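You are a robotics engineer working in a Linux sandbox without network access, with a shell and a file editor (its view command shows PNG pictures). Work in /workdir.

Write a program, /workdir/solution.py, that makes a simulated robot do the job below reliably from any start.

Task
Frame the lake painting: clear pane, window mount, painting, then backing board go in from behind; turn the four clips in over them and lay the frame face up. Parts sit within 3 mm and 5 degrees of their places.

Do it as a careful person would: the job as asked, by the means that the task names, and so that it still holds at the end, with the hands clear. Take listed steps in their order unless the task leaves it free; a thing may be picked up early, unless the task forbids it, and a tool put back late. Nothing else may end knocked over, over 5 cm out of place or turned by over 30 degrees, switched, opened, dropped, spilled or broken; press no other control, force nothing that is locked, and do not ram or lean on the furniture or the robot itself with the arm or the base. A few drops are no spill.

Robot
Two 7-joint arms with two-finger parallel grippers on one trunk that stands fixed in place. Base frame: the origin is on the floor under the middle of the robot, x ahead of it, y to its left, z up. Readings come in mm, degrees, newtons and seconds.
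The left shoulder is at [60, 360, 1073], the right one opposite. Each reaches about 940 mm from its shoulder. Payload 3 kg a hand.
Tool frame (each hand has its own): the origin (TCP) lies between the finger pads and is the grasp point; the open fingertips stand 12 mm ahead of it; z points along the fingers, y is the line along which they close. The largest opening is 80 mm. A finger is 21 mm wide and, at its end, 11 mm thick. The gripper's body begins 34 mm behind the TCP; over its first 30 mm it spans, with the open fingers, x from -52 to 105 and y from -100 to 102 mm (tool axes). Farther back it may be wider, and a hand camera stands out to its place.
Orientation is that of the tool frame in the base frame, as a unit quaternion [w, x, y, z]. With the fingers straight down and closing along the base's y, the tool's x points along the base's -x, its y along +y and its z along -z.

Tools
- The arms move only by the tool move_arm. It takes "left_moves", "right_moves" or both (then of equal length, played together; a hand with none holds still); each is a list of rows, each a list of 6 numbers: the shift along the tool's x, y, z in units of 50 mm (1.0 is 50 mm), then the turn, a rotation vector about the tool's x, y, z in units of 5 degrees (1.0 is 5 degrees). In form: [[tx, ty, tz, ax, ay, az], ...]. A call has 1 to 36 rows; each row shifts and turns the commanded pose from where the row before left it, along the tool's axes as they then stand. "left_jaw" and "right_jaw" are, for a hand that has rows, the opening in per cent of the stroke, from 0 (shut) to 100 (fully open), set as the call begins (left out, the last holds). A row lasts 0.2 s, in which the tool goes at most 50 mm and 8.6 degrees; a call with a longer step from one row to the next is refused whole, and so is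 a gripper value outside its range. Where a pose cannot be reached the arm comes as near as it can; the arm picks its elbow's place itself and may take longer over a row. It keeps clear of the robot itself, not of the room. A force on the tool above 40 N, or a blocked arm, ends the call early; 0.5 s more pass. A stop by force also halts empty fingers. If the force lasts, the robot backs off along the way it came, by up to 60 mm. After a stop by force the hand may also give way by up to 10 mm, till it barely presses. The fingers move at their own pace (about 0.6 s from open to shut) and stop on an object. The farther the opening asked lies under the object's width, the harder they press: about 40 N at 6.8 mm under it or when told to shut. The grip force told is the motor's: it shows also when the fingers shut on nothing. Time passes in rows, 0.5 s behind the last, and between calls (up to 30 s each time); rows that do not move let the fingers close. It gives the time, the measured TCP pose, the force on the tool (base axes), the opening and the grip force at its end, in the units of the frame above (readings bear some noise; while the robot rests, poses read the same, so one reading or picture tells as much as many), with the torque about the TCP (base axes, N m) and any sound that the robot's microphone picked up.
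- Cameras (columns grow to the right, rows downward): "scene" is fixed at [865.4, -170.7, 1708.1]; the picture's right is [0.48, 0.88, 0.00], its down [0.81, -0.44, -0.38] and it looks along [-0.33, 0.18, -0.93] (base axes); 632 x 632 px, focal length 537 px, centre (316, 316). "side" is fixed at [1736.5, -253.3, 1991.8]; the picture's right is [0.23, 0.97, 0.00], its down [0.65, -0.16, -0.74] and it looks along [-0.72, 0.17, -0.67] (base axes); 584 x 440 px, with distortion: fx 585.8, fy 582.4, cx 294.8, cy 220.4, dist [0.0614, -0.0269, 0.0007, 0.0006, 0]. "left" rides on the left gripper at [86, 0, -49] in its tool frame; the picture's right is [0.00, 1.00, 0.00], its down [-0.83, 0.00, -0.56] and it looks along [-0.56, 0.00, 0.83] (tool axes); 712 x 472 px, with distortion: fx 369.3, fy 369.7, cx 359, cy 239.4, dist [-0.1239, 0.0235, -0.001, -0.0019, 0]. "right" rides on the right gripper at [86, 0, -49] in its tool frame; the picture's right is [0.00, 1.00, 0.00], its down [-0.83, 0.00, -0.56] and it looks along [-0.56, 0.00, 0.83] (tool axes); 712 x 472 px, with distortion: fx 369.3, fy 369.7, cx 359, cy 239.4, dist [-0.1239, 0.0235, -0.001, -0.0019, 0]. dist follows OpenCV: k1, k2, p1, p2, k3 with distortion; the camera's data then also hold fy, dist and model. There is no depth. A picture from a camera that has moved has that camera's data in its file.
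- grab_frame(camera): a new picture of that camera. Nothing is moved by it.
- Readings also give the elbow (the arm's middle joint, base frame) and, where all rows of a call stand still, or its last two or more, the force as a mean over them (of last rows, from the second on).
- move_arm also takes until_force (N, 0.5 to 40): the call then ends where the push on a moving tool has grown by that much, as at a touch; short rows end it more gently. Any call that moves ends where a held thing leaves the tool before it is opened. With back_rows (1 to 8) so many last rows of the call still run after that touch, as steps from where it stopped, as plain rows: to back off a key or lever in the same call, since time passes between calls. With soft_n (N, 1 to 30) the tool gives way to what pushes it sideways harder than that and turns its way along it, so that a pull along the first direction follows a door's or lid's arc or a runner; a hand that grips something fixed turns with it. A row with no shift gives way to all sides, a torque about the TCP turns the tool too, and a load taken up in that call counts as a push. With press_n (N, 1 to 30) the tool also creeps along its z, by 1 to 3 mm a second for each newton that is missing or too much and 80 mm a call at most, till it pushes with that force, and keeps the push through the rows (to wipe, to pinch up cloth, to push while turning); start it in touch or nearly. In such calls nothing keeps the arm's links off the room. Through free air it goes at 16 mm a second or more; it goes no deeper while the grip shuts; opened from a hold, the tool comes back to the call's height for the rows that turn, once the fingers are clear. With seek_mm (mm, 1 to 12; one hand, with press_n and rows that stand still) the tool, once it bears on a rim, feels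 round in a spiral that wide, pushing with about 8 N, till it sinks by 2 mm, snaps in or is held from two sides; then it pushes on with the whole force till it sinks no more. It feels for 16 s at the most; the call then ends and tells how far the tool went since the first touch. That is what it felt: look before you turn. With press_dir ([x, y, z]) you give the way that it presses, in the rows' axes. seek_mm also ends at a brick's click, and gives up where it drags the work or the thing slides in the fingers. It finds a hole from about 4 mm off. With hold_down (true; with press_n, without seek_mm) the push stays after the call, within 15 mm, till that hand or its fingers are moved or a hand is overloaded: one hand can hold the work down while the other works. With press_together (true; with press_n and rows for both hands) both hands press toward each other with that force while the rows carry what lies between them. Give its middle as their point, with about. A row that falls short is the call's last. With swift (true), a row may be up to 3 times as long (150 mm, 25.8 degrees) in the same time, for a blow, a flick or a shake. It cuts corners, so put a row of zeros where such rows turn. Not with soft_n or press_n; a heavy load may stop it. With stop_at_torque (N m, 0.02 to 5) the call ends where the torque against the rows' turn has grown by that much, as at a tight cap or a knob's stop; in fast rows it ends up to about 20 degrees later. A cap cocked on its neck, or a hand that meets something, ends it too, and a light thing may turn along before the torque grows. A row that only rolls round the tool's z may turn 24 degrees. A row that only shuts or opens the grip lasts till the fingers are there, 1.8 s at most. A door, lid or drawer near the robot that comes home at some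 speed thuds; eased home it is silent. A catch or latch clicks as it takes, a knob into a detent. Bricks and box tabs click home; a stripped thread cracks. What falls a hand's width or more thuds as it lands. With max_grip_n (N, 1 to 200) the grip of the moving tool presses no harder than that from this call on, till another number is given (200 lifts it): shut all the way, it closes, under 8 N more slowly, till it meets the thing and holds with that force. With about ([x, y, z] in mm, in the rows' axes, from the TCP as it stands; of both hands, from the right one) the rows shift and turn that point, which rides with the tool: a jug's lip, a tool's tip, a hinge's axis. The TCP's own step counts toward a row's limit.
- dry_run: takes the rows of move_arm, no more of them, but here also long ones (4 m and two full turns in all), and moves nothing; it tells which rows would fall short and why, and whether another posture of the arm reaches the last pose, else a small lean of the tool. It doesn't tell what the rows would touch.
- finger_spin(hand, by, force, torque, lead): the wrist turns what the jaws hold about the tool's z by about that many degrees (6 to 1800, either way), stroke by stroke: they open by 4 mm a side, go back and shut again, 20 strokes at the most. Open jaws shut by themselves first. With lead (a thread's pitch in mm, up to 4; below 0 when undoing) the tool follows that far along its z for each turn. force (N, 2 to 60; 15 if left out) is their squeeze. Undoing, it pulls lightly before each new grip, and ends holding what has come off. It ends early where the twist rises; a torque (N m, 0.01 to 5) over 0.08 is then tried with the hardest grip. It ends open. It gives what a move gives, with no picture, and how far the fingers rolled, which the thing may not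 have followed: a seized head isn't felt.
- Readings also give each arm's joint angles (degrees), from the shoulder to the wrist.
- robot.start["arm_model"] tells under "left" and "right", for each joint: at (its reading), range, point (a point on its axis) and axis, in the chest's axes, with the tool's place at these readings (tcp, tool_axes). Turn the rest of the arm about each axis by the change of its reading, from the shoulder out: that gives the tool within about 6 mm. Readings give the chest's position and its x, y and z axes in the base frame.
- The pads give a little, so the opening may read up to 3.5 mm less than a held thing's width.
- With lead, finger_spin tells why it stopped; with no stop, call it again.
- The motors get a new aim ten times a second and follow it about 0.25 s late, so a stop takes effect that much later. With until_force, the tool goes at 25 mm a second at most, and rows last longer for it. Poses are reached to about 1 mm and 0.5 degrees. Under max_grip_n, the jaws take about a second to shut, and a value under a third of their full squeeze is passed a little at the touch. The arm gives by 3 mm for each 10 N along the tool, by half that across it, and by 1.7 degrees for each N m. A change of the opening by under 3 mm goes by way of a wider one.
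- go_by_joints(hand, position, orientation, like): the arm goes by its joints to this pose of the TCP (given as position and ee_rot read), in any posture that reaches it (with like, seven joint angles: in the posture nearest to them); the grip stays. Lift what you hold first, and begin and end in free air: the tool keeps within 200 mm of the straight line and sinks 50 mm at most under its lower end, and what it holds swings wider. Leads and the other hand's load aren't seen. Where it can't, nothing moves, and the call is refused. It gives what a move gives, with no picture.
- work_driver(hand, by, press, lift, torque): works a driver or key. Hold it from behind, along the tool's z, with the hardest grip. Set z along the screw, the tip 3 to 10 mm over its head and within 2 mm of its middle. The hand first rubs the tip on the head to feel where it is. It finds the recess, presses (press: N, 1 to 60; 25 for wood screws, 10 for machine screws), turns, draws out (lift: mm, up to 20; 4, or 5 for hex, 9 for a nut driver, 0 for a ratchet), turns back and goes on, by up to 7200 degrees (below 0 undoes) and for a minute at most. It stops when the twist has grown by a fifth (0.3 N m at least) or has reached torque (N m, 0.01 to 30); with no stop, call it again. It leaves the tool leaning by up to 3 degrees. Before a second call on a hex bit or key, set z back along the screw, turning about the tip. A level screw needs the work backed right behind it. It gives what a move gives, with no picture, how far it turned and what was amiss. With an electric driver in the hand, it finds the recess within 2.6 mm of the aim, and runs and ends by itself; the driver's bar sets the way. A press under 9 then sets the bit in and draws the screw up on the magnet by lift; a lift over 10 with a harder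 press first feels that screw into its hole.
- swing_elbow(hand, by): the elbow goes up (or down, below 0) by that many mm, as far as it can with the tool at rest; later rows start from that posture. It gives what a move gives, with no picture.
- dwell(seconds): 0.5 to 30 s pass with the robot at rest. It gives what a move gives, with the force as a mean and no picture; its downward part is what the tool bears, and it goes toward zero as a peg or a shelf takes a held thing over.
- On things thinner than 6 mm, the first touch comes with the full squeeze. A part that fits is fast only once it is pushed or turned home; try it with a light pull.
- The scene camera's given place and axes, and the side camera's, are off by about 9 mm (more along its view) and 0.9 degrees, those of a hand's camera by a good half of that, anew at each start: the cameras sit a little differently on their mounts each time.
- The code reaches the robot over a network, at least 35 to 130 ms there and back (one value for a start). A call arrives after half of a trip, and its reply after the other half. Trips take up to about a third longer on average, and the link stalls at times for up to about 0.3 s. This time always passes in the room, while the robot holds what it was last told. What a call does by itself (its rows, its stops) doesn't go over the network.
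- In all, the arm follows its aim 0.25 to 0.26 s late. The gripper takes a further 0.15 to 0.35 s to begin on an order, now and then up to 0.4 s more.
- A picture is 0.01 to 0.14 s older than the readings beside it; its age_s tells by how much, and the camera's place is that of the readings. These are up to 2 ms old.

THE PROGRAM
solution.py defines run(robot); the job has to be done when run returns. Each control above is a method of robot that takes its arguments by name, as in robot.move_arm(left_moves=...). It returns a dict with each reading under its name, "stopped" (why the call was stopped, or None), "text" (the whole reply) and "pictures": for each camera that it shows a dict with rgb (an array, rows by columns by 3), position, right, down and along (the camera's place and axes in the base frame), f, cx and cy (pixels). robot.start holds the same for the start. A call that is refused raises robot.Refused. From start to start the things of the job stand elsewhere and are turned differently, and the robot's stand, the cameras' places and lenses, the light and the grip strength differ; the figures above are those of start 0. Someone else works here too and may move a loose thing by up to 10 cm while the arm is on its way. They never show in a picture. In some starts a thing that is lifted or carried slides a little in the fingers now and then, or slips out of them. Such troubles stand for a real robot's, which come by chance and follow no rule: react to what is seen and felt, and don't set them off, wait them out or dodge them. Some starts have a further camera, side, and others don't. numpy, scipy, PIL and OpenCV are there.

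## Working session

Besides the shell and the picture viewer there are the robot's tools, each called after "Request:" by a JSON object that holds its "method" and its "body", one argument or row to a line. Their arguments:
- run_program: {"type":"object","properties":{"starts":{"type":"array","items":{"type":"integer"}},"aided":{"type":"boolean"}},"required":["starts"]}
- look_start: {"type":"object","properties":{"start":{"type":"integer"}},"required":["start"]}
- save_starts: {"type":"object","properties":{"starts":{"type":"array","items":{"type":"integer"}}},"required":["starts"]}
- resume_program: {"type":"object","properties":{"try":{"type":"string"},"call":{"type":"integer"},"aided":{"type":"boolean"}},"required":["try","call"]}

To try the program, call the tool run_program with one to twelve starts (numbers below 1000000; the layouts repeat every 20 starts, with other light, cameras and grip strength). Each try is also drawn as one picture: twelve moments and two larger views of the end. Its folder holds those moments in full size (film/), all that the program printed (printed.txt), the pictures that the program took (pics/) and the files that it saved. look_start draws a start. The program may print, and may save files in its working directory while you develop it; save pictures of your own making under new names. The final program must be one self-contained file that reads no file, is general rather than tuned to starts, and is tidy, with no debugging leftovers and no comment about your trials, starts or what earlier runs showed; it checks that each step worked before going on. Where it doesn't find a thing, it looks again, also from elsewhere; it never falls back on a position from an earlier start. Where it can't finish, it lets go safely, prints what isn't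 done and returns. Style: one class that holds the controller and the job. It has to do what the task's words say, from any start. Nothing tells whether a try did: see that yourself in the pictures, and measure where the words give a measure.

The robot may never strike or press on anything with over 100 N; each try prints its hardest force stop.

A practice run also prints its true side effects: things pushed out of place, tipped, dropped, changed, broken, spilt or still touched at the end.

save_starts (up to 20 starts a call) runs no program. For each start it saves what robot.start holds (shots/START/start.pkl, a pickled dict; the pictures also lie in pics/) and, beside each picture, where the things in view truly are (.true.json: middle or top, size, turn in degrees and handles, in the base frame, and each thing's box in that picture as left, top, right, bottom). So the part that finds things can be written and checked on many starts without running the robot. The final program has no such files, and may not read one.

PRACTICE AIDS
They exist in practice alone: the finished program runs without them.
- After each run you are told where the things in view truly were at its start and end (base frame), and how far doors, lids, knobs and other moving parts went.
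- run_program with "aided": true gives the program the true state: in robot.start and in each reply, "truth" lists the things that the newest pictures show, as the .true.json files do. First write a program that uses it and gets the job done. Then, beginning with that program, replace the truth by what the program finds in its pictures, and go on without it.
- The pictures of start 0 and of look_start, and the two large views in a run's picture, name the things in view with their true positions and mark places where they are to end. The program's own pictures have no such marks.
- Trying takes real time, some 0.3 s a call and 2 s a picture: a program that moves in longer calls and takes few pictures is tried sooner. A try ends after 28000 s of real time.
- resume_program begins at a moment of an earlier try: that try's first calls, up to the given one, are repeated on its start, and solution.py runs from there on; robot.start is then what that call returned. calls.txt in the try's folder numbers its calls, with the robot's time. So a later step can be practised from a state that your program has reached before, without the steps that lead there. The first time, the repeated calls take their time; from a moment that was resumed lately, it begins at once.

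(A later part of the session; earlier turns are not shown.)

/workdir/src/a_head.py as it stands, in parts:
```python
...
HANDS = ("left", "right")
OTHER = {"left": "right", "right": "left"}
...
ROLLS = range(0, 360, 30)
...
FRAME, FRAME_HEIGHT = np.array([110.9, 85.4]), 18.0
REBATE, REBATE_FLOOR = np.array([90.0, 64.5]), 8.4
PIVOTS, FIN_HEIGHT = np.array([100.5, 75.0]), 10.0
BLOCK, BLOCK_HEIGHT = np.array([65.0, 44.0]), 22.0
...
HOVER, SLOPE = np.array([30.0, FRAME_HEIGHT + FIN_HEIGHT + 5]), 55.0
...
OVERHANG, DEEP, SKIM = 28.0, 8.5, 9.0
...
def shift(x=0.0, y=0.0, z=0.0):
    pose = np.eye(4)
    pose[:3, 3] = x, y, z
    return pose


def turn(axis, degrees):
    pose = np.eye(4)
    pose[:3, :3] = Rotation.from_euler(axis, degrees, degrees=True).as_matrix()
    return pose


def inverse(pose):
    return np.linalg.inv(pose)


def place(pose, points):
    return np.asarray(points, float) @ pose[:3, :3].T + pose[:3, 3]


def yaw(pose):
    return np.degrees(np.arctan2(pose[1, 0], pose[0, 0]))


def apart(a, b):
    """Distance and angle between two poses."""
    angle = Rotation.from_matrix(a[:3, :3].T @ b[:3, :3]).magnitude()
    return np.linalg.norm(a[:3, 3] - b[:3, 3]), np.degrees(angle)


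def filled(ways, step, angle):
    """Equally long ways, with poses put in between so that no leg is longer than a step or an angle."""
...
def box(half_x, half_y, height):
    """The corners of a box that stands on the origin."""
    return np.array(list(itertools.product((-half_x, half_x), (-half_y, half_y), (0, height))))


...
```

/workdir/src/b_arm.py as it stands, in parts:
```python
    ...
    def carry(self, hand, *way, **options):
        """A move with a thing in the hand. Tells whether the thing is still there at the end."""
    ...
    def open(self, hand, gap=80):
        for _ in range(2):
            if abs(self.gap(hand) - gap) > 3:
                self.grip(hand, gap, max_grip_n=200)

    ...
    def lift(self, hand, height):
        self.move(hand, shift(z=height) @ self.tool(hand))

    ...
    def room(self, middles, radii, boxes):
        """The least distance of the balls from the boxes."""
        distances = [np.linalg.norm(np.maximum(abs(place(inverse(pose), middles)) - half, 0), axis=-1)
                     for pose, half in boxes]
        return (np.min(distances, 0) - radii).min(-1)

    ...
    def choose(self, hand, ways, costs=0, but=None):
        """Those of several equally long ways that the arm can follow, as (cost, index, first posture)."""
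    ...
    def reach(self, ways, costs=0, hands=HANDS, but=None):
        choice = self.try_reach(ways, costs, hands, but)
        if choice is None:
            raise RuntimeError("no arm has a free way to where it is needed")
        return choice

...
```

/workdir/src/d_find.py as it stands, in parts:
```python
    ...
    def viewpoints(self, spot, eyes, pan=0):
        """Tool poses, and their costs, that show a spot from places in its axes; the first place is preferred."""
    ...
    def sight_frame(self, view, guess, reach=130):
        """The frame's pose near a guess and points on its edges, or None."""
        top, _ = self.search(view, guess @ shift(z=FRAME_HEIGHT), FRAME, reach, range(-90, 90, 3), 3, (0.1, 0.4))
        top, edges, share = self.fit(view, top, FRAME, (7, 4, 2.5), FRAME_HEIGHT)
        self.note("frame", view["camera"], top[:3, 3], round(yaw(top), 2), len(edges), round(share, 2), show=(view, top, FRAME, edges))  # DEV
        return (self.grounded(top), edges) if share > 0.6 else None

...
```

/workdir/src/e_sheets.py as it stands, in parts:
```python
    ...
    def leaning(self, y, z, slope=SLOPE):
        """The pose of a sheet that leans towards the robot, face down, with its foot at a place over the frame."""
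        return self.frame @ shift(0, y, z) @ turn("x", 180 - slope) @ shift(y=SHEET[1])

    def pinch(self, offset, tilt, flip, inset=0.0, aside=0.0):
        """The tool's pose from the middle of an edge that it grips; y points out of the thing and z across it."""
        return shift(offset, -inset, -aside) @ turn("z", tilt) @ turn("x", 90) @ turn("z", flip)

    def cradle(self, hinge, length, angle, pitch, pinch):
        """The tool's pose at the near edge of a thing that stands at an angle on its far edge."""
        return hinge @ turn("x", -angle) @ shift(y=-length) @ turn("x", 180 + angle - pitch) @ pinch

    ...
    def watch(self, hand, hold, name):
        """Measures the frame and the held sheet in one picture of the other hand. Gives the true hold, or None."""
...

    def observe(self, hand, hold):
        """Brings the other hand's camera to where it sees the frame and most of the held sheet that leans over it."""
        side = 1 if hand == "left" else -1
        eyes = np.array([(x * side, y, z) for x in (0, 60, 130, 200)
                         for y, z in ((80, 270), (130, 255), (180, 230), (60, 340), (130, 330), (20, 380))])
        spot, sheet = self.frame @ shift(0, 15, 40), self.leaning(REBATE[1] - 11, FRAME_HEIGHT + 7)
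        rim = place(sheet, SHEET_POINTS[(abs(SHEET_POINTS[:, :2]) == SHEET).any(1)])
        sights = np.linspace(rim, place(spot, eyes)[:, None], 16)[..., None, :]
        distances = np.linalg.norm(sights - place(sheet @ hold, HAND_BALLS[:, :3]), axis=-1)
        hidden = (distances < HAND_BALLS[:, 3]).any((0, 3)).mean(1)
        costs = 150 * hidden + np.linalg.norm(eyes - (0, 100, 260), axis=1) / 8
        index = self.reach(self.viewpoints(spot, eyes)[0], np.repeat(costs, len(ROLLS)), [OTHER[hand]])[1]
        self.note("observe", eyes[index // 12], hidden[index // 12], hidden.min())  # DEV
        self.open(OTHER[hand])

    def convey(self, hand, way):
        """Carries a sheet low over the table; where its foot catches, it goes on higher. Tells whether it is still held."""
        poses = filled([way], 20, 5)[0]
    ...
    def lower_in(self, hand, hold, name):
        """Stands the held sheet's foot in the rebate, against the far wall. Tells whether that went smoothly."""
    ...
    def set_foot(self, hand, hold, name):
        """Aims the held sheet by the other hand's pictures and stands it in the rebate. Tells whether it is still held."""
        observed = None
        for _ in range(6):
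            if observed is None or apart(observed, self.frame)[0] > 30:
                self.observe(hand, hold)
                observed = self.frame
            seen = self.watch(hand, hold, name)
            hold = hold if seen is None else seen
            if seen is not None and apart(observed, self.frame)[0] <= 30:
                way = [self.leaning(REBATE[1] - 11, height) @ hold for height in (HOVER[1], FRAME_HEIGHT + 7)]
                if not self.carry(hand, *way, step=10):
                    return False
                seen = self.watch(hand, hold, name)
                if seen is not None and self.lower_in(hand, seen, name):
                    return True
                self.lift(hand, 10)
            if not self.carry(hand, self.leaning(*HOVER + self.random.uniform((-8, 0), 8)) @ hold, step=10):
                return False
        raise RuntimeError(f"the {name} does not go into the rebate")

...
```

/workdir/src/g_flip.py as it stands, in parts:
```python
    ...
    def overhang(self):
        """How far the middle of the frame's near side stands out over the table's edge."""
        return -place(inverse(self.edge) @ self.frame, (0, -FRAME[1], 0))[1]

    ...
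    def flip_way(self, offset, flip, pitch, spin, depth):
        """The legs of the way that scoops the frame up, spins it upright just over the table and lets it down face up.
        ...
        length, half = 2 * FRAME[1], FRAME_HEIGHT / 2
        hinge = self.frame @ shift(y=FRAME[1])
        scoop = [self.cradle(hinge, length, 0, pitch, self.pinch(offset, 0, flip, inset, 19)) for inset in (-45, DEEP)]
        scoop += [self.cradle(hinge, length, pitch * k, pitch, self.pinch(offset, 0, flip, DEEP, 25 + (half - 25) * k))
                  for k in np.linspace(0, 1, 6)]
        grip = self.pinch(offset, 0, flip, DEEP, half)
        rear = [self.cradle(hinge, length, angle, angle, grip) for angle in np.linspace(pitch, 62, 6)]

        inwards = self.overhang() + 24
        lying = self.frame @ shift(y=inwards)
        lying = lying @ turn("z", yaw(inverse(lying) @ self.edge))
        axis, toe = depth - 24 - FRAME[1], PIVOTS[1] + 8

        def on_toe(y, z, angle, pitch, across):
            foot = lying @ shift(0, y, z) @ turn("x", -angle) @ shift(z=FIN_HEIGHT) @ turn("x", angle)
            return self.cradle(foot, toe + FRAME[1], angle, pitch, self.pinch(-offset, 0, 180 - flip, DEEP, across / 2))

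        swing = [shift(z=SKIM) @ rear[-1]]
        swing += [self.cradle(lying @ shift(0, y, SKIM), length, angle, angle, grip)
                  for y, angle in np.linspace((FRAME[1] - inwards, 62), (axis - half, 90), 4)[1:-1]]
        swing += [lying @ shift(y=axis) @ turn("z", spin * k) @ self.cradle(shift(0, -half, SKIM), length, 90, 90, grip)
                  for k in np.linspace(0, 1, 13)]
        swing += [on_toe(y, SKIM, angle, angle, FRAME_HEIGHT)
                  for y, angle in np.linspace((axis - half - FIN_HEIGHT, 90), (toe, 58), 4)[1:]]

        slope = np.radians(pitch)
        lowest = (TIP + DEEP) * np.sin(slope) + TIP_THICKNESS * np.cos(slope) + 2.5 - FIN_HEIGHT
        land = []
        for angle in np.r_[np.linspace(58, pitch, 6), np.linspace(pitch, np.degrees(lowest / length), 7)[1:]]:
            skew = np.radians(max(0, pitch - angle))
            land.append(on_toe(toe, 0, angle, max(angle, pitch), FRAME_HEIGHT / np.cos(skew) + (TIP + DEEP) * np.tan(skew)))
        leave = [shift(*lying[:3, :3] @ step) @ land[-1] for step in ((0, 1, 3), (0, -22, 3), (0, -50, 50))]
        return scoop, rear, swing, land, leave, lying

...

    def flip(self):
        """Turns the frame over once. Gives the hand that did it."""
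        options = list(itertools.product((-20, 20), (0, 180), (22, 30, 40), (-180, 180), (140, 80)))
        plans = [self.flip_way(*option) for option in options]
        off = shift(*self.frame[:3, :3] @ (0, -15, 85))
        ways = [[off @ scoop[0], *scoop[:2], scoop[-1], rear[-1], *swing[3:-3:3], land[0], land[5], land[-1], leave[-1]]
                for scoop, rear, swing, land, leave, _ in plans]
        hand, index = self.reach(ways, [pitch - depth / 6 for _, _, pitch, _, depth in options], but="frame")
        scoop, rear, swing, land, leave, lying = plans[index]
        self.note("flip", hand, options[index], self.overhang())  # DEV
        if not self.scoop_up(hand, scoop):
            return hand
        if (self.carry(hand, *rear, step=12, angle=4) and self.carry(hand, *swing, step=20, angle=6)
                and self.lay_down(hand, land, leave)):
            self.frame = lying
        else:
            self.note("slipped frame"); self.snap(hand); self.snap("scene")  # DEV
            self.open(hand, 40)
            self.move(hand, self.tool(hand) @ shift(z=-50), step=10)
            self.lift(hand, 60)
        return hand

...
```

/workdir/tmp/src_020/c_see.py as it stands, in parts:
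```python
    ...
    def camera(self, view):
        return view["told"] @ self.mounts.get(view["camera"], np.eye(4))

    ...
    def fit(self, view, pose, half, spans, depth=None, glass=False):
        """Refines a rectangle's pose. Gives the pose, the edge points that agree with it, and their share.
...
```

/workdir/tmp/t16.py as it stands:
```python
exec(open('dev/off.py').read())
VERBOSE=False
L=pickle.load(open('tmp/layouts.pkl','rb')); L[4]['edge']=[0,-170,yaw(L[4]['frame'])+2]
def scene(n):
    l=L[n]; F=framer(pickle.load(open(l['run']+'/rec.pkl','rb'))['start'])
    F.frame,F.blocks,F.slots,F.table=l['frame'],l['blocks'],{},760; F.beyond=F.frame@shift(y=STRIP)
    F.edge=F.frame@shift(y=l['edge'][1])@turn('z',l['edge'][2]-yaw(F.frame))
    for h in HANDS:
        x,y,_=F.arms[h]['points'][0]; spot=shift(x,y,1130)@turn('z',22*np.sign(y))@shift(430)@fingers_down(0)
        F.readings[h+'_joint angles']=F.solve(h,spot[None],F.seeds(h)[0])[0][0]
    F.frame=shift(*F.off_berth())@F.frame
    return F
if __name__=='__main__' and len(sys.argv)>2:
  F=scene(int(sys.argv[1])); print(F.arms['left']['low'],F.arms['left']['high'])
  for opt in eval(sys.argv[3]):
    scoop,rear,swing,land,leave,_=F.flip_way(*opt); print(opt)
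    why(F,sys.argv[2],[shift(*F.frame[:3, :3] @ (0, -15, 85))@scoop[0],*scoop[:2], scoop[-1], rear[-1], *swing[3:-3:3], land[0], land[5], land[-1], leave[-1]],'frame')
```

```bash
cd /workdir && python3 - <<'EOF'
def sub(f, a, b, n=1):
    s=open(f).read(); assert s.count(a)>=1, (f,a); open(f,'w').write(s.replace(a,b,n))
g='src/g_flip.py'
s=open(g).read()
a=s.index('        inwards = self.overhang() + 24'); b=s.index('        slope = np.radians(pitch)')
s=s[:a]+'''        pivot = self.frame @ shift(y=self.overhang() - FRAME[1] + depth)
        swing = [self.cradle(pivot @ shift(0, y, SKIM), length, angle, angle, grip)
                 for y, angle in np.linspace((length - self.overhang() - depth, 62), (-half, 90), 4)]
        spin += yaw(inverse(pivot) @ self.edge)
        swing += [pivot @ turn("z", spin * k) @ inverse(pivot) @ swing[-1] for k in np.linspace(0, 1, 13)[1:]]
        lying, toe = pivot @ turn("z", spin + 180) @ shift(y=24 + FRAME[1] - depth), PIVOTS[1] + 8

        def on_toe(y, z, angle, pitch, across):
            foot = lying @ shift(0, y, z) @ turn("x", -angle) @ shift(z=FIN_HEIGHT) @ turn("x", angle)
            return self.cradle(foot, toe + FRAME[1], angle, pitch, self.pinch(-offset, 0, 180 - flip, DEEP, across / 2))

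        swing += [on_toe(y, SKIM, angle, angle, FRAME_HEIGHT)
                  for y, angle in np.linspace((depth - 24 - FRAME[1] - half - FIN_HEIGHT, 90), (toe, 58), 4)[1:]]
'''+s[b:]
a=s.index('    def flip(self)'); b=s.index('        scoop, rear, swing, land, leave, lying = plans[index]')
s=s[:a]+'''    def flips(self):
        """Plans for turning the frame over, with their outlines and costs. A steep finger lets the frame slide off."""
        options = list(itertools.product((-20, 20), (0, 180), (22, 27, 33), (-180, 180, -169, 169), (140, 90)))
        plans = [self.flip_way(*option) for option in options]
        ways = [[shift(z=70) @ scoop[0], *scoop[:2], scoop[-1], rear[-1], *swing[3:-3:3], land[0], land[5], land[-1], leave[-1]]
                for scoop, rear, swing, land, leave, _ in plans]
        return plans, ways, [(pitch - 22) ** 2 / 2 - abs(spin) - depth / 6 for _, _, pitch, spin, depth in options]

    def flip(self):
        """Turns the frame over once. Gives the hand that did it."""
        plans, ways, costs = self.flips()
        hand, index = self.reach(ways, costs, but="frame")
        options = list(itertools.product((-20, 20), (0, 180), (22, 27, 33), (-180, 180, -169, 169), (140, 90)))  # DEV
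'''+s[b:]
open(g,'w').write(s)
sub('src/d_find.py','''        top, edges, share = self.fit(view, top, FRAME, (7, 4, 2.5), FRAME_HEIGHT)
''','''        aside = place(inverse(top), self.camera(view)[:3, 3])
        starts = top, top @ shift(*-aside[:2] / aside[2] * FRAME_HEIGHT / 2), guess @ shift(z=FRAME_HEIGHT)
        top, edges, share = max((self.fit(view, start, FRAME, (7, 4, 2.5), FRAME_HEIGHT) for start in starts),
                                key=lambda fit: fit[2] * len(fit[1]))
''')
sub('src/e_sheets.py','''    def observe(self, hand, hold):
        """Brings the other hand's camera to where it sees the frame and most of the held sheet that leans over it."""''',
'''    def observe(self, hand, hold, tried):
        """Brings the other hand's camera to a new place that shows the frame and most of the held sheet over it."""''')
sub('src/e_sheets.py','''        costs = 150 * hidden + np.linalg.norm(eyes - (0, 100, 260), axis=1) / 8
        index = self.reach(self.viewpoints(spot, eyes)[0], np.repeat(costs, len(ROLLS)), [OTHER[hand]])[1]
''','''        costs = 150 * hidden + np.linalg.norm(eyes - (0, 100, 260), axis=1) / 8
        costs += sum(np.maximum(0, 90 - np.linalg.norm(eyes - eye, axis=1)) for eye in tried)
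        index = self.reach(self.viewpoints(spot, eyes)[0], np.repeat(costs, len(ROLLS)), [OTHER[hand]])[1]
''')
sub('src/e_sheets.py','''        self.open(OTHER[hand])

    def convey''','''        self.open(OTHER[hand])
        return eyes[index // len(ROLLS)]

    def convey''')
s=open('src/e_sheets.py').read()
a=s.index('        observed = None'); b=s.index('        raise RuntimeError(f"the {name} does not go into')
s=s[:a]+'''        tried = []
        for _ in range(6):
            tried.append(self.observe(hand, hold, tried[-2:]))
            believed, seen = self.frame, self.watch(hand, hold, name)
            hold = hold if seen is None else seen
            if seen is not None and apart(believed, self.frame)[0] < 30:
                way = [self.leaning(REBATE[1] - 11, height) @ hold for height in (HOVER[1], FRAME_HEIGHT + 7)]
                if not self.carry(hand, *way, step=10):
                    return False
                seen = self.watch(hand, hold, name)
                if seen is not None and self.lower_in(hand, seen, name):
                    return True
                self.lift(hand, 12)
            if not self.carry(hand, self.leaning(*HOVER) @ hold, step=10):
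                return False
'''+s[b:]
open('src/e_sheets.py','w').write(s)
EOF
cat > tmp/t14.py <<'EOF'
__name__='x'; exec(open('tmp/t16.py').read())
for n in map(int,sys.argv[1:]):
    F=scene(n); t=time.time(); plans,ways,costs=F.flips()
    options = list(itertools.product((-20, 20), (0, 180), (22, 27, 33), (-180, 180, -169, 169), (140, 90)))
    c=sorted([(*c,h) for h in HANDS for c in F.choose(h,ways,costs,'frame')],key=lambda c:c[0])
    if not c: print(n,'FAIL'); continue
    scoop,rear,swing,land,leave,lying=plans[c[0][1]]; hold=inverse(scoop[-1])@(F.frame@shift(y=FRAME[1])@turn('x',-options[c[0][1]][2])@shift(y=-FRAME[1]))
    W=filled([rear+swing+land[:6]],5,2)[0]; pts=np.vstack([box(*FRAME,18),[(0,83,28),(0,-83,28)]])
    Z=np.array([place(w@hold,pts)[:,2].min()-760 for w in W]); P=np.array([place(w@hold,box(*FRAME,18)) for w in W])
    print(n,[len({(x[1],x[3]) for x in c if options[x[1]][2]==p}) for p in (22,27,33)],c[0][3],options[c[0][1]],round(c[0][0])+203,'room %.0f'%F.room(P,0,[(b,(*BLOCK,22)) for b in F.blocks.values()]).min(),'len',len(W),'%.0fs'%(time.time()-t), place(inverse(F.edge)@lying,box(*FRAME,0))[:,1].min().round(),Z[::8].round().astype(int) if n%10==1 else '')
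EOF
for i in 0 10; do python3 tmp/t14.py $(seq $i $((i+9))) > tmp/o13_$i.txt 2>&1 & done; wait; cat tmp/o13_{0,10}.txt
```

```text
0 [14, 16, 16] left (-20, 180, 22, -180, 140) 21 room 51 len 184 3s 24.0 
1 [4, 14, 35] right (-20, 0, 22, 169, 90) 69 room 43 len 184 4s 4.0 [0 0 0 0 9 8 9 9 9 9 9 9 9 9 9 9 9 9 8 8 0 0 0]
2 [14, 16, 16] left (-20, 180, 22, -180, 140) 24 room 34 len 184 3s 24.0 
3 [6, 6, 7] left (-20, 180, 22, -180, 140) 37 room 48 len 184 3s 23.0 
4 [14, 16, 16] left (-20, 180, 22, -180, 140) 22 room 60 len 184 3s 24.0 
5 [8, 16, 16] left (20, 180, 22, -180, 140) 22 room 71 len 184 2s 23.0 
6 [14, 16, 16] left (-20, 180, 22, -180, 140) 23 room 38 len 184 3s 24.0 
7 [16, 16, 16] left (-20, 180, 22, -180, 140) 22 room 78 len 184 3s 22.0 
8 [6, 8, 16] left (20, 180, 22, -180, 140) 24 room 70 len 184 3s 24.0 
9 [13, 14, 15] left (-20, 180, 22, -180, 140) 23 room 38 len 184 4s 24.0 
10 [13, 14, 15] left (-20, 180, 22, -180, 140) 23 room 54 len 184 4s 24.0 
11 [13, 16, 16] left (-20, 180, 22, -180, 140) 26 room 64 len 184 3s 23.0 [0 0 0 0 9 8 9 9 9 9 9 9 9 9 9 9 9 9 8 8 0 0 0]
12 [11, 13, 16] left (-20, 180, 22, -180, 140) 31 room 43 len 184 3s 24.0 
13 [6, 6, 14] left (-20, 180, 22, -180, 140) 31 room 36 len 184 3s 24.0 
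14 [16, 16, 16] left (-20, 180, 22, -180, 140) 22 room 55 len 184 3s 23.0 
15 [16, 16, 16] left (-20, 180, 22, -180, 140) 21 room 55 len 184 2s 23.0 
16 [7, 8, 17] right (20, 0, 22, 180, 140) 47 room 53 len 184 3s 24.0 
17 [16, 16, 16] left (-20, 180, 22, -180, 140) 21 room 53 len 184 3s 23.0 
18 [0, 6, 6] left (-20, 0, 27, 180, 140) 55 room 50 len 174 2s 24.0 
19 [13, 13, 14] left (20, 180, 22, -180, 140) 20 room 55 len 172 3s 20.0 
```

```bash
cd /workdir && ls && wc -l src/* && cat dev/build.sh
```

```text
__pycache__
dev
pics
runs
shots
solution.py
src
start0
tmp
  129 src/a_head.py
  294 src/b_arm.py
  177 src/c_see.py
  227 src/d_find.py
  252 src/e_sheets.py
   71 src/f_clips.py
  171 src/g_flip.py
   36 src/h_run.py
 1357 total
#!/bin/bash
# build.sh dev [extra.py] | final
cd /workdir
if [ "$1" = final ]; then cat src/[a-z]_*.py | grep -v '# DEV$' > solution.py
else cat src/[a-z]_*.py $2 dev/rec.py > solution.py; fi
python3 -m py_compile solution.py && wc -l solution.py
```

```bash
cd /workdir && cat src/a_head.py src/b_arm.py
```

```text
"""Frames the lake painting: four sheets go into the frame, the clips are turned, the frame is turned over.

Poses are 4x4 matrices in the base frame (mm). The frame's and a block's own axes have their origin on the
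table, x along the long side, y away from the robot and z up. A sheet's have their origin in its middle, x
along its long side, y towards its top edge and z out of its face.
"""
import itertools

import cv2
import numpy as np
from scipy.ndimage import gaussian_filter1d
from scipy.optimize import least_squares
from scipy.spatial.transform import Rotation

HANDS = ("left", "right")
OTHER = {"left": "right", "right": "left"}
UP = np.array([0.0, 0.0, 1.0])
ROLLS = range(0, 360, 30)

# The things: half lengths and heights in mm.
TABLE_GUESS = 760.0
FRAME, FRAME_HEIGHT = np.array([110.9, 85.4]), 18.0
REBATE, REBATE_FLOOR = np.array([90.0, 64.5]), 8.4
PIVOTS, FIN_HEIGHT = np.array([100.5, 75.0]), 10.0
BLOCK, BLOCK_HEIGHT = np.array([65.0, 44.0]), 22.0
SLOT, SLOT_FLOOR, SLOT_LEAN = 22.0, 6.0, 3.7
SHEET = np.array([89.0, 63.5])
SHEET_POINTS = np.array([(x, y, 0) for x in np.linspace(-1, 1, 19) for y in np.linspace(-1, 1, 11)]) * [*SHEET, 0]
SHEETS = {"clear pane": 2.0, "window mount": 2.0, "painting": 2.0, "backing board": 3.0}
CLIPS = {"near": (0, -1), "right": (1, 0), "far": (0, 1), "left": (-1, 0)}

# A sheet is carried with its foot just above the clips, to this place over the frame (y, z), and goes in at a slope.
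HOVER, SLOPE = np.array([30.0, FRAME_HEIGHT + FIN_HEIGHT + 5]), 55.0
# It is held this far from its top edge, the deeper the better; the mount has only its border to be held by.
BITES, BORDER_BITE = (25.0, 17.0, 10.0, 5.0), 17.0
# To be taken up, the frame stands out this far over the table's edge. It is held this far from its own edge,
# and turned round this far above the table.
OVERHANG, DEEP, SKIM = 28.0, 8.5, 9.0

# The hand: fingertips, camera and the balls (x, y, z, radius) that wrap it, in the tool's axes.
TIP, TIP_THICKNESS = 12.0, 11.0
CAMERA = np.array([[0, -0.8271, -0.562, 86], [1, 0, 0, 0], [0, -0.562, 0.8271, -49], [0, 0, 0, 1]])
HAND_BALLS = np.array(
    [(x, y, z, 20) for x in (-14, 14) for y in range(-84, 85, 28) for z in (-53, -84)]
    + [(-34, 0, -53, 20), (-60, 0, -92, 32), (50, 0, -80, 22), (87, 0, -56, 27)]
    + [(0, 0, z, 62) for z in (-135, -200, -255)], float)

# Where forearms and hands keep out, as boxes (middle, half lengths) from the chest: the robot's own plate and
# arm feet, and the unseen room behind and beside it.
FENCE = [((0, 0, -358), (160, 480, 25)), ((45, 360, -130), (95, 85, 210)), ((45, -360, -130), (95, 85, 210)),
         ((-1000, 0, 0), (1000, 2000, 2000)), ((0, 1780, 0), (2000, 1000, 2000)), ((0, -1780, 0), (2000, 1000, 2000))]
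# Farther than this behind the frame's middle, other things of this height may stand.
STRIP, CLUTTER = 340.0, 250.0


def shift(x=0.0, y=0.0, z=0.0):
    pose = np.eye(4)
    pose[:3, 3] = x, y, z
    return pose


def turn(axis, degrees):
    pose = np.eye(4)
    pose[:3, :3] = Rotation.from_euler(axis, degrees, degrees=True).as_matrix()
    return pose


def inverse(pose):
    return np.linalg.inv(pose)


def place(pose, points):
    return np.asarray(points, float) @ pose[:3, :3].T + pose[:3, 3]


def yaw(pose):
    return np.degrees(np.arctan2(pose[1, 0], pose[0, 0]))


def apart(a, b):
    """Distance and angle between two poses."""
    angle = Rotation.from_matrix(a[:3, :3].T @ b[:3, :3]).magnitude()
    return np.linalg.norm(a[:3, 3] - b[:3, 3]), np.degrees(angle)


def filled(ways, step, angle):
    """Equally long ways, with poses put in between so that no leg is longer than a step or an angle."""
    ways = np.array(ways)
    poses = [ways[:, 0]]
    for a, b in zip(ways.swapaxes(0, 1), ways.swapaxes(0, 1)[1:]):
        rotation = Rotation.from_matrix(a[:, :3, :3].swapaxes(1, 2) @ b[:, :3, :3]).as_rotvec(degrees=True)
        distance = b[:, :3, 3] - a[:, :3, 3]
        count = int(max(np.linalg.norm(distance, axis=1).max() / step, np.linalg.norm(rotation, axis=1).max() / angle))
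        for share in np.linspace(0, 1, count + 2)[1:]:
            poses.append(a.copy())
            poses[-1][:, :3, :3] = a[:, :3, :3] @ Rotation.from_rotvec(rotation * share, degrees=True).as_matrix()
            poses[-1][:, :3, 3] += distance * share
    return np.stack(poses, 1)


def box(half_x, half_y, height):
    """The corners of a box that stands on the origin."""
    return np.array(list(itertools.product((-half_x, half_x), (-half_y, half_y), (0, height))))


def fingers_down(spin=0.0):
    """The tool pointing down and closing along y, then spun about the vertical."""
    return turn("z", spin) @ turn("y", 180)


class Framer:
    """The controller and the job. A step that does not work out raises RuntimeError."""

    def __init__(self, robot):
        self.robot = robot
        self.readings = dict(robot.start)
        self.random = np.random.default_rng(0)
        self.arms = {hand: self.arm_model(hand) for hand in HANDS}
        self.mounts = {}
        self.table = TABLE_GUESS
        self.edge = None
        self.frame = None
        self.blocks = {}
        self.slots = {}
        self.beyond = None
        self.seated = []
        self.clips_turned = False
        self.face_up = False

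    # ---- Readings and moves ----

    def call(self, control, **arguments):
        reply = getattr(self.robot, control)(**arguments)
        self.readings.update(reply)
        return reply

    def tool(self, hand):
        w, x, y, z = self.readings[hand + "_ee_rot"]
        pose = shift(*self.readings[hand + "_position"])
        pose[:3, :3] = Rotation.from_quat([x, y, z, w]).as_matrix()
        return pose

    def joints(self, hand):
        return np.array(self.readings[hand + "_joint angles"], float)

    def gap(self, hand):
        return self.readings[hand + "_finger_gap"]

    def force(self, hand):
        """The force on the resting tool, as a mean."""
        return np.array(self.call("dwell", seconds=0.5)[hand + "_contact_force"])

    def rows(self, hand, way, step, angle):
        poses = filled([[self.tool(hand), *way]], step, angle)[0]
        steps = inverse(poses[:-1]) @ poses[1:]
        turns = Rotation.from_matrix(steps[:, :3, :3]).as_rotvec(degrees=True)
        return np.hstack([steps[:, :3, 3] / 50, turns / 5]).tolist()

    def move(self, hand, *way, step=35.0, angle=7.0, jaw=None, **options):
        """Goes through the poses in straight lines. Tells whether it went on to the end without a stop."""
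        rows = self.rows(hand, way, step, angle)
        if jaw is not None:
            options[hand + "_jaw"] = jaw / 0.8
        for first in range(0, len(rows), 36):
            if self.call("move_arm", **{hand + "_moves": rows[first:first + 36]}, **options)["stopped"]:
                return False
        return True

    def go(self, hand, *way, **options):
        """A move that has to arrive."""
        unstopped = self.move(hand, *way, **options)
        for _ in range(2):
            distance, angle = apart(self.tool(hand), way[-1])
            if distance < 5 and angle < 2:
                return
            pressed = np.linalg.norm(self.readings[hand + "_contact_force"]) > 8
            if not unstopped or pressed or distance > 25 or angle > 10:
                break
            unstopped = self.move(hand, way[-1], step=10)
        raise RuntimeError(f"the {hand} hand did not get where it was sent ({self.readings['stopped']})")

    def holds(self, hand, least=0.3, most=FRAME_HEIGHT + 12):
        return least < self.gap(hand) < most

    def carry(self, hand, *way, **options):
        """A move with a thing in the hand. Tells whether the thing is still there at the end."""
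        try:
            self.go(hand, *way, **options)
        except RuntimeError:
            if self.holds(hand):
                raise
        return self.holds(hand)

    def home_in(self, hand, goal, point=(0, 0, 0), within=(0.4, 0.4, 0.4), **options):
        """Corrects the pose till a point that rides with the tool is in place, measured along the frame's axes."""
        for attempt in range(7):
            now = self.tool(hand)
            miss = place(goal, point) - place(now, point)
            askew = apart(now, goal)[1] > 0.55
            if not askew and (abs(miss @ self.frame[:3, :3]) < np.array(within) + 0.05 * attempt).all():
                return
            if not self.move(hand, goal if askew else shift(*miss) @ now, step=5, **options):
                return

    def grip(self, hand, gap, **options):
        self.call("move_arm", **{hand + "_moves": [[0] * 6], hand + "_jaw": gap / 0.8}, **options)
        return self.gap(hand)

    def open(self, hand, gap=80):
        for _ in range(2):
            if abs(self.gap(hand) - gap) > 3:
                self.grip(hand, gap, max_grip_n=200)

    def feel(self, hand, goal, force=3.0, step=2.0):
        """Creeps towards a pose. Tells whether something stood in the way."""
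        return not self.move(hand, goal, step=step, until_force=force)

    def lift(self, hand, height):
        self.move(hand, shift(z=height) @ self.tool(hand))

    def in_reach(self, hand, way):
        reply = self.robot.dry_run(**{hand + "_moves": self.rows(hand, way, 400, 90)})
        self.note("dry run", reply["text"][:300]) if "every row is in reach" not in reply["text"] else None  # DEV
        return "every row is in reach" in reply["text"]

    # ---- The arms' model, and ways through free air ----

    def arm_model(self, hand):
        model = self.robot.start["arm_model"][hand]
        chest = shift(*self.robot.start["chest position"])
        chest[:3, :3] = np.transpose(self.robot.start["chest axes"])
        points = place(chest, model["point"])
        axes = np.array(model["axis"]) @ chest[:3, :3].T
        axes /= np.linalg.norm(axes, axis=1, keepdims=True)
        twists = np.zeros((7, 4, 4))
        twists[:, :3, :3] = np.cross(np.eye(3), axes[:, None])
        twists[:, :3, 3] = np.cross(points, axes)
        tool = shift(*model["tcp"])
        tool[:3, :3] = np.transpose(model["tool_axes"])
        low, high = np.transpose(model["range"])
        return dict(at=np.array(model["at"]), low=low, high=high, points=points, axes=axes, twists=twists,
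                    tool=chest @ tool)

    def links(self, hand, postures):
        """Tool poses, joint points and joint axes for many postures at once."""
        arm = self.arms[hand]
        angles = np.radians(postures - arm["at"])[:, :, None, None]
        chain = np.tile(np.eye(4), (len(postures), 1, 1))
        points, axes = [], []
        for joint, twist in enumerate(arm["twists"]):
            points.append(chain[:, :3, :3] @ arm["points"][joint] + chain[:, :3, 3])
            axes.append(chain[:, :3, :3] @ arm["axes"][joint])
            angle = angles[:, joint]
            chain = chain @ (np.eye(4) + np.sin(angle) * twist + (1 - np.cos(angle)) * (twist @ twist))
        return chain @ arm["tool"], np.stack(points, 1), np.stack(axes, 1)

    def solve(self, hand, goals, postures, rounds=45):
        """Postures for many goals, and how far each stays from the joints' limits (below 0: out of reach)."""
        arm = self.arms[hand]
        middle, half = (arm["high"] + arm["low"]) / 2, (arm["high"] - arm["low"]) / 2
        goals = np.asarray(goals)
        postures = np.broadcast_to(postures, (len(goals), 7))
        for left in range(rounds, -1, -1):
            tools, points, axes = self.links(hand, postures)
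            twist = Rotation.from_matrix(goals[:, :3, :3] @ tools[:, :3, :3].swapaxes(1, 2)).as_rotvec()
            miss = np.hstack([goals[:, :3, 3] - tools[:, :3, 3], 300 * twist])
            if left == 0:
                break
            jacobian = np.dstack([np.cross(axes, tools[:, None, :3, 3] - points), 300 * axes]).swapaxes(1, 2)
            off_middle = (postures - middle) / half
            drift = (left > 5) * (-0.2 * off_middle ** 7 - 0.03 * off_middle * [0, 0, 1, 0, 0, 0, 0])
            rest = miss[..., None] - jacobian @ drift[..., None]
            pull = np.linalg.solve(jacobian @ jacobian.swapaxes(1, 2) + 150 * np.eye(6), rest)
            change = drift + (jacobian.swapaxes(1, 2) @ pull)[..., 0]
            change *= np.minimum(1, 0.3 / (abs(change).max(1, keepdims=True) + 1e-9))
            postures = np.clip(postures + np.degrees(change), arm["low"], arm["high"])
        spare = np.minimum(postures - arm["low"], arm["high"] - postures)
        spare[:, 3] = np.minimum(spare[:, 3], 2 * (postures[:, 3] - 27))
        miss = np.linalg.norm(miss, axis=1)
        return postures, np.where(miss < 1.5, spare.min(1), -miss)

    def seeds(self, hand):
        """Postures to begin a search from: the present one, and the elbow up with the wrist in several ways."""
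        wrists = [(0, 60, -130), (0, 60, 40), (110, 60, -110), (110, 60, 60), (-110, 60, -130), (-110, 60, 20)]
        return np.array([self.joints(hand)] + [(10, 30, 0, 100, *wrist) for wrist in wrists], float)

    def balls(self, hand, postures):
        """Middles and radii of balls that wrap the arm and the hand; the fingers' come last."""
        tools, points, _ = self.links(hand, postures)
        shoulder, elbow, wrist = points[:, 0], points[:, 3], points[:, 4]
        arm = [shoulder + (elbow - shoulder) * k for k in (0.3, 0.65, 1)]
        arm += [elbow + (wrist - elbow) * k for k in (0.25, 0.5, 0.75, 1)]
        fingers = [(0, side * (self.gap(hand) / 2 + 7), -3, 16) for side in (-1, 1)]
        own = np.vstack([HAND_BALLS, fingers])
        middles = own[:, :3] @ tools[:, :3, :3].swapaxes(1, 2) + tools[:, None, :3, 3]
        return np.concatenate([np.stack(arm, 1), middles], 1), np.r_[85, 85, 85, 75, 80, 80, 80, own[:, 3]]

    def standing(self, name, lean=SLOT_LEAN):
        """A sheet's pose in its slot."""
        hand, side = self.slots[name]
        return self.blocks[hand] @ shift(0, side * SLOT, SLOT_FLOOR) @ turn("x", 90 - lean) @ shift(y=SHEET[1])

    def obstacles(self, but=None):
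        """Boxes (pose, half lengths) for the table and for what stands on it."""
        table = shift(z=self.table) if self.edge is None else self.edge @ shift(y=2000)
        boxes = [(table @ shift(z=-25), (2000, 2000, 25))]
        if self.frame is not None and but != "frame":
            boxes.append((self.frame, (*FRAME, FRAME_HEIGHT)))
            boxes += [(self.frame @ shift(*PIVOTS * side), (8, 8, FRAME_HEIGHT + FIN_HEIGHT)) for side in CLIPS.values()]
        if self.beyond is not None:
            boxes.append((self.beyond @ shift(y=2000), (2000, 2000, CLUTTER)))
        else:
            boxes.append((table, (2000, 2000, SLOT_FLOOR + 2 * SHEET[1])))
        boxes += [(block, (*BLOCK, BLOCK_HEIGHT)) for block in self.blocks.values()]
        return boxes + [(self.standing(name, 0), (SHEET[0] + 10, SHEET[1], 16)) for name in self.slots if name != but]

    def room(self, middles, radii, boxes):
        """The least distance of the balls from the boxes."""
        distances = [np.linalg.norm(np.maximum(abs(place(inverse(pose), middles)) - half, 0), axis=-1)
                     for pose, half in boxes]
        return (np.min(distances, 0) - radii).min(-1)

    def clearance(self, hand, postures, working=False, but=None):
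        """How far the arm keeps from the things, the fence and the other arm. Working fingers may touch things."""
        middles, radii = self.balls(hand, postures)
        if working:
            middles, radii = middles[:, :-2], radii[:-2]
        others, their_radii = self.balls(OTHER[hand], self.joints(OTHER[hand])[None])
        squares = (middles ** 2).sum(-1)[..., None] + (others[0] ** 2).sum(-1) - 2 * middles @ others[0].T
        from_arm = (np.sqrt(np.maximum(squares, 0)) - radii[:, None] - their_radii).min((1, 2))
        fence = [(shift(*self.robot.start["chest position"]) @ shift(*middle), half) for middle, half in FENCE]
        from_fence = self.room(middles[:, 5:], radii[5:], fence)
        return np.min([self.room(middles, radii, self.obstacles(but)), from_arm - 25, from_fence - 15], 0)

    def routes(self, hand, goal):
        """Ways to a posture, straight or by one posture between, that gain room as they leave their ends."""
        start, arm = self.joints(hand), self.arms[hand]
        ends = self.links(hand, np.array([start, goal]))[0][:, :3, 3]
        spare = self.clearance(hand, np.array([start, goal])) - 4
        share = 1 - np.cos(np.linspace(0, np.pi / 2, 24))[:, None]
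        for count, spread in ((1, 0), (40, 10), (50, 20), (80, 32)):
            vias = (start + goal) / 2 + self.random.normal(0, spread, (count, 1, 7))
            vias = np.clip(vias, arm["low"] + 8, arm["high"] - 8)
            ways = np.concatenate([start + (vias - start) * share, goal + (vias - goal) * share[::-1]], 1).reshape(-1, 7)
            tools = self.links(hand, ways)[0][:, :3, 3]
            needed = np.minimum(45, (spare + 0.2 * np.linalg.norm(tools[:, None] - ends, axis=2)).min(1))
            free = (self.clearance(hand, ways) >= needed).reshape(count, -1).all(1)
            lengths = np.linalg.norm(np.diff(tools.reshape(count, -1, 3), axis=1), axis=2).sum(1)
            for index in [i for i in np.argsort(lengths) if free[i]][:2]:
                self.note("via", hand, spread, lengths[index]) if spread else None  # DEV
                yield [vias[index, 0], goal] if spread else [goal]
        self.note("no route", hand, start, goal, spare)  # DEV

    def travel(self, hand, pose, posture):
        """Takes the empty hand to a pose by its joints. Tells whether it got there."""
        for route in itertools.islice(self.routes(hand, posture), 3):
            stages = [self.joints(hand)]
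            for corner in route:
                count = int(abs(corner - stages[-1]).max() // 60) + 1
                stages += list(np.linspace(stages[-1], corner, count + 1)[1:])
            poses = list(self.links(hand, np.array(stages[1:]))[0][:-1]) + [pose]
            try:
                for stage, through in zip(stages[1:], poses):
                    x, y, z, w = Rotation.from_matrix(through[:3, :3]).as_quat().tolist()
                    if self.call("go_by_joints", hand=hand, position=through[:3, 3].tolist(),
                                 orientation=[w, x, y, z], like=stage.tolist())["stopped"]:
                        raise RuntimeError(f"the {hand} arm met something on its way")
            except self.robot.Refused:
                if abs(self.joints(hand) - stages[0]).max() > 1:
                    return False
                continue
            return apart(self.tool(hand), pose)[0] < 8
        return False

    def choose(self, hand, ways, costs=0, but=None):
        """Those of several equally long ways that the arm can follow, as (cost, index, first posture)."""
        seeds, ways = self.seeds(hand), filled(ways, 30, 20)
        index = np.repeat(np.arange(len(ways)), len(seeds))
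        first, spare = self.solve(hand, ways[index, 0], np.tile(seeds, (len(ways), 1)))
        clear = self.clearance(hand, first)
        distinct = np.zeros(len(index), bool)
        distinct[np.unique(np.column_stack([index, np.round(first / 25)]), axis=0, return_index=True)[1]] = True
        postures = first
        for step in range(1, ways.shape[1] + 1):
            good = (spare > 3) & (clear > 3) & distinct
            index, first, postures, spare, clear, distinct = (
                column[good] for column in (index, first, postures, spare, clear, distinct))
            if step == ways.shape[1] or not good.any():
                break
            onward, margin = self.solve(hand, ways[index, step], postures, 8)
            distinct = abs(onward - postures).max(1) < 70
            postures, spare = onward, np.minimum(spare, margin)
            clear = np.minimum(clear, self.clearance(hand, postures, True, but))
        cost = (np.linalg.norm((first - self.joints(hand)) * [1, 1, 1, 1, 0.7, 0.7, 0.4], axis=1) / 10
                + np.maximum(0, 30 - spare) + np.maximum(0, 30 - clear) / 2 + abs(first[:, 2]) / 6
                + np.broadcast_to(costs, len(ways))[index])
        return [(cost[i], index[i], first[i]) for i in np.argsort(cost)]

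    def try_reach(self, ways, costs=0, hands=HANDS, but=None):
        """Takes an empty hand to the start of the most convenient way. Tells which hand and which way, or None."""
        if len(hands) > 1:
            for hand in hands:
                self.retire(hand)
        choices = [(*choice, hand) for hand in hands for choice in self.choose(hand, ways, costs, but)[:8]]
        self.note("reach", len(ways), [(c[3], int(c[1]), round(c[0])) for c in sorted(choices, key=lambda c: c[0])[:5]])  # DEV
        for _, index, posture, hand in sorted(choices, key=lambda choice: choice[0]):
            way = ways[index]
            if self.travel(hand, way[0], posture) and (len(way) == 1 or self.in_reach(hand, way[1:])):
                return hand, index
        return None

    def reach(self, ways, costs=0, hands=HANDS, but=None):
        choice = self.try_reach(ways, costs, hands, but)
        if choice is None:
            raise RuntimeError("no arm has a free way to where it is needed")
        return choice

    def retire(self, hand):
        """Takes the empty hand up and to its own side, out of the other's way."""
        x, y, _ = self.arms[hand]["points"][0]
        spot = shift(x, y, self.table + 370) @ turn("z", 22 * np.sign(y)) @ shift(430)
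        if apart(self.tool(hand), spot)[0] > 30:
            self.reach([[spot @ fingers_down(spin)] for spin in range(0, 360, 45)], hands=[hand])
```

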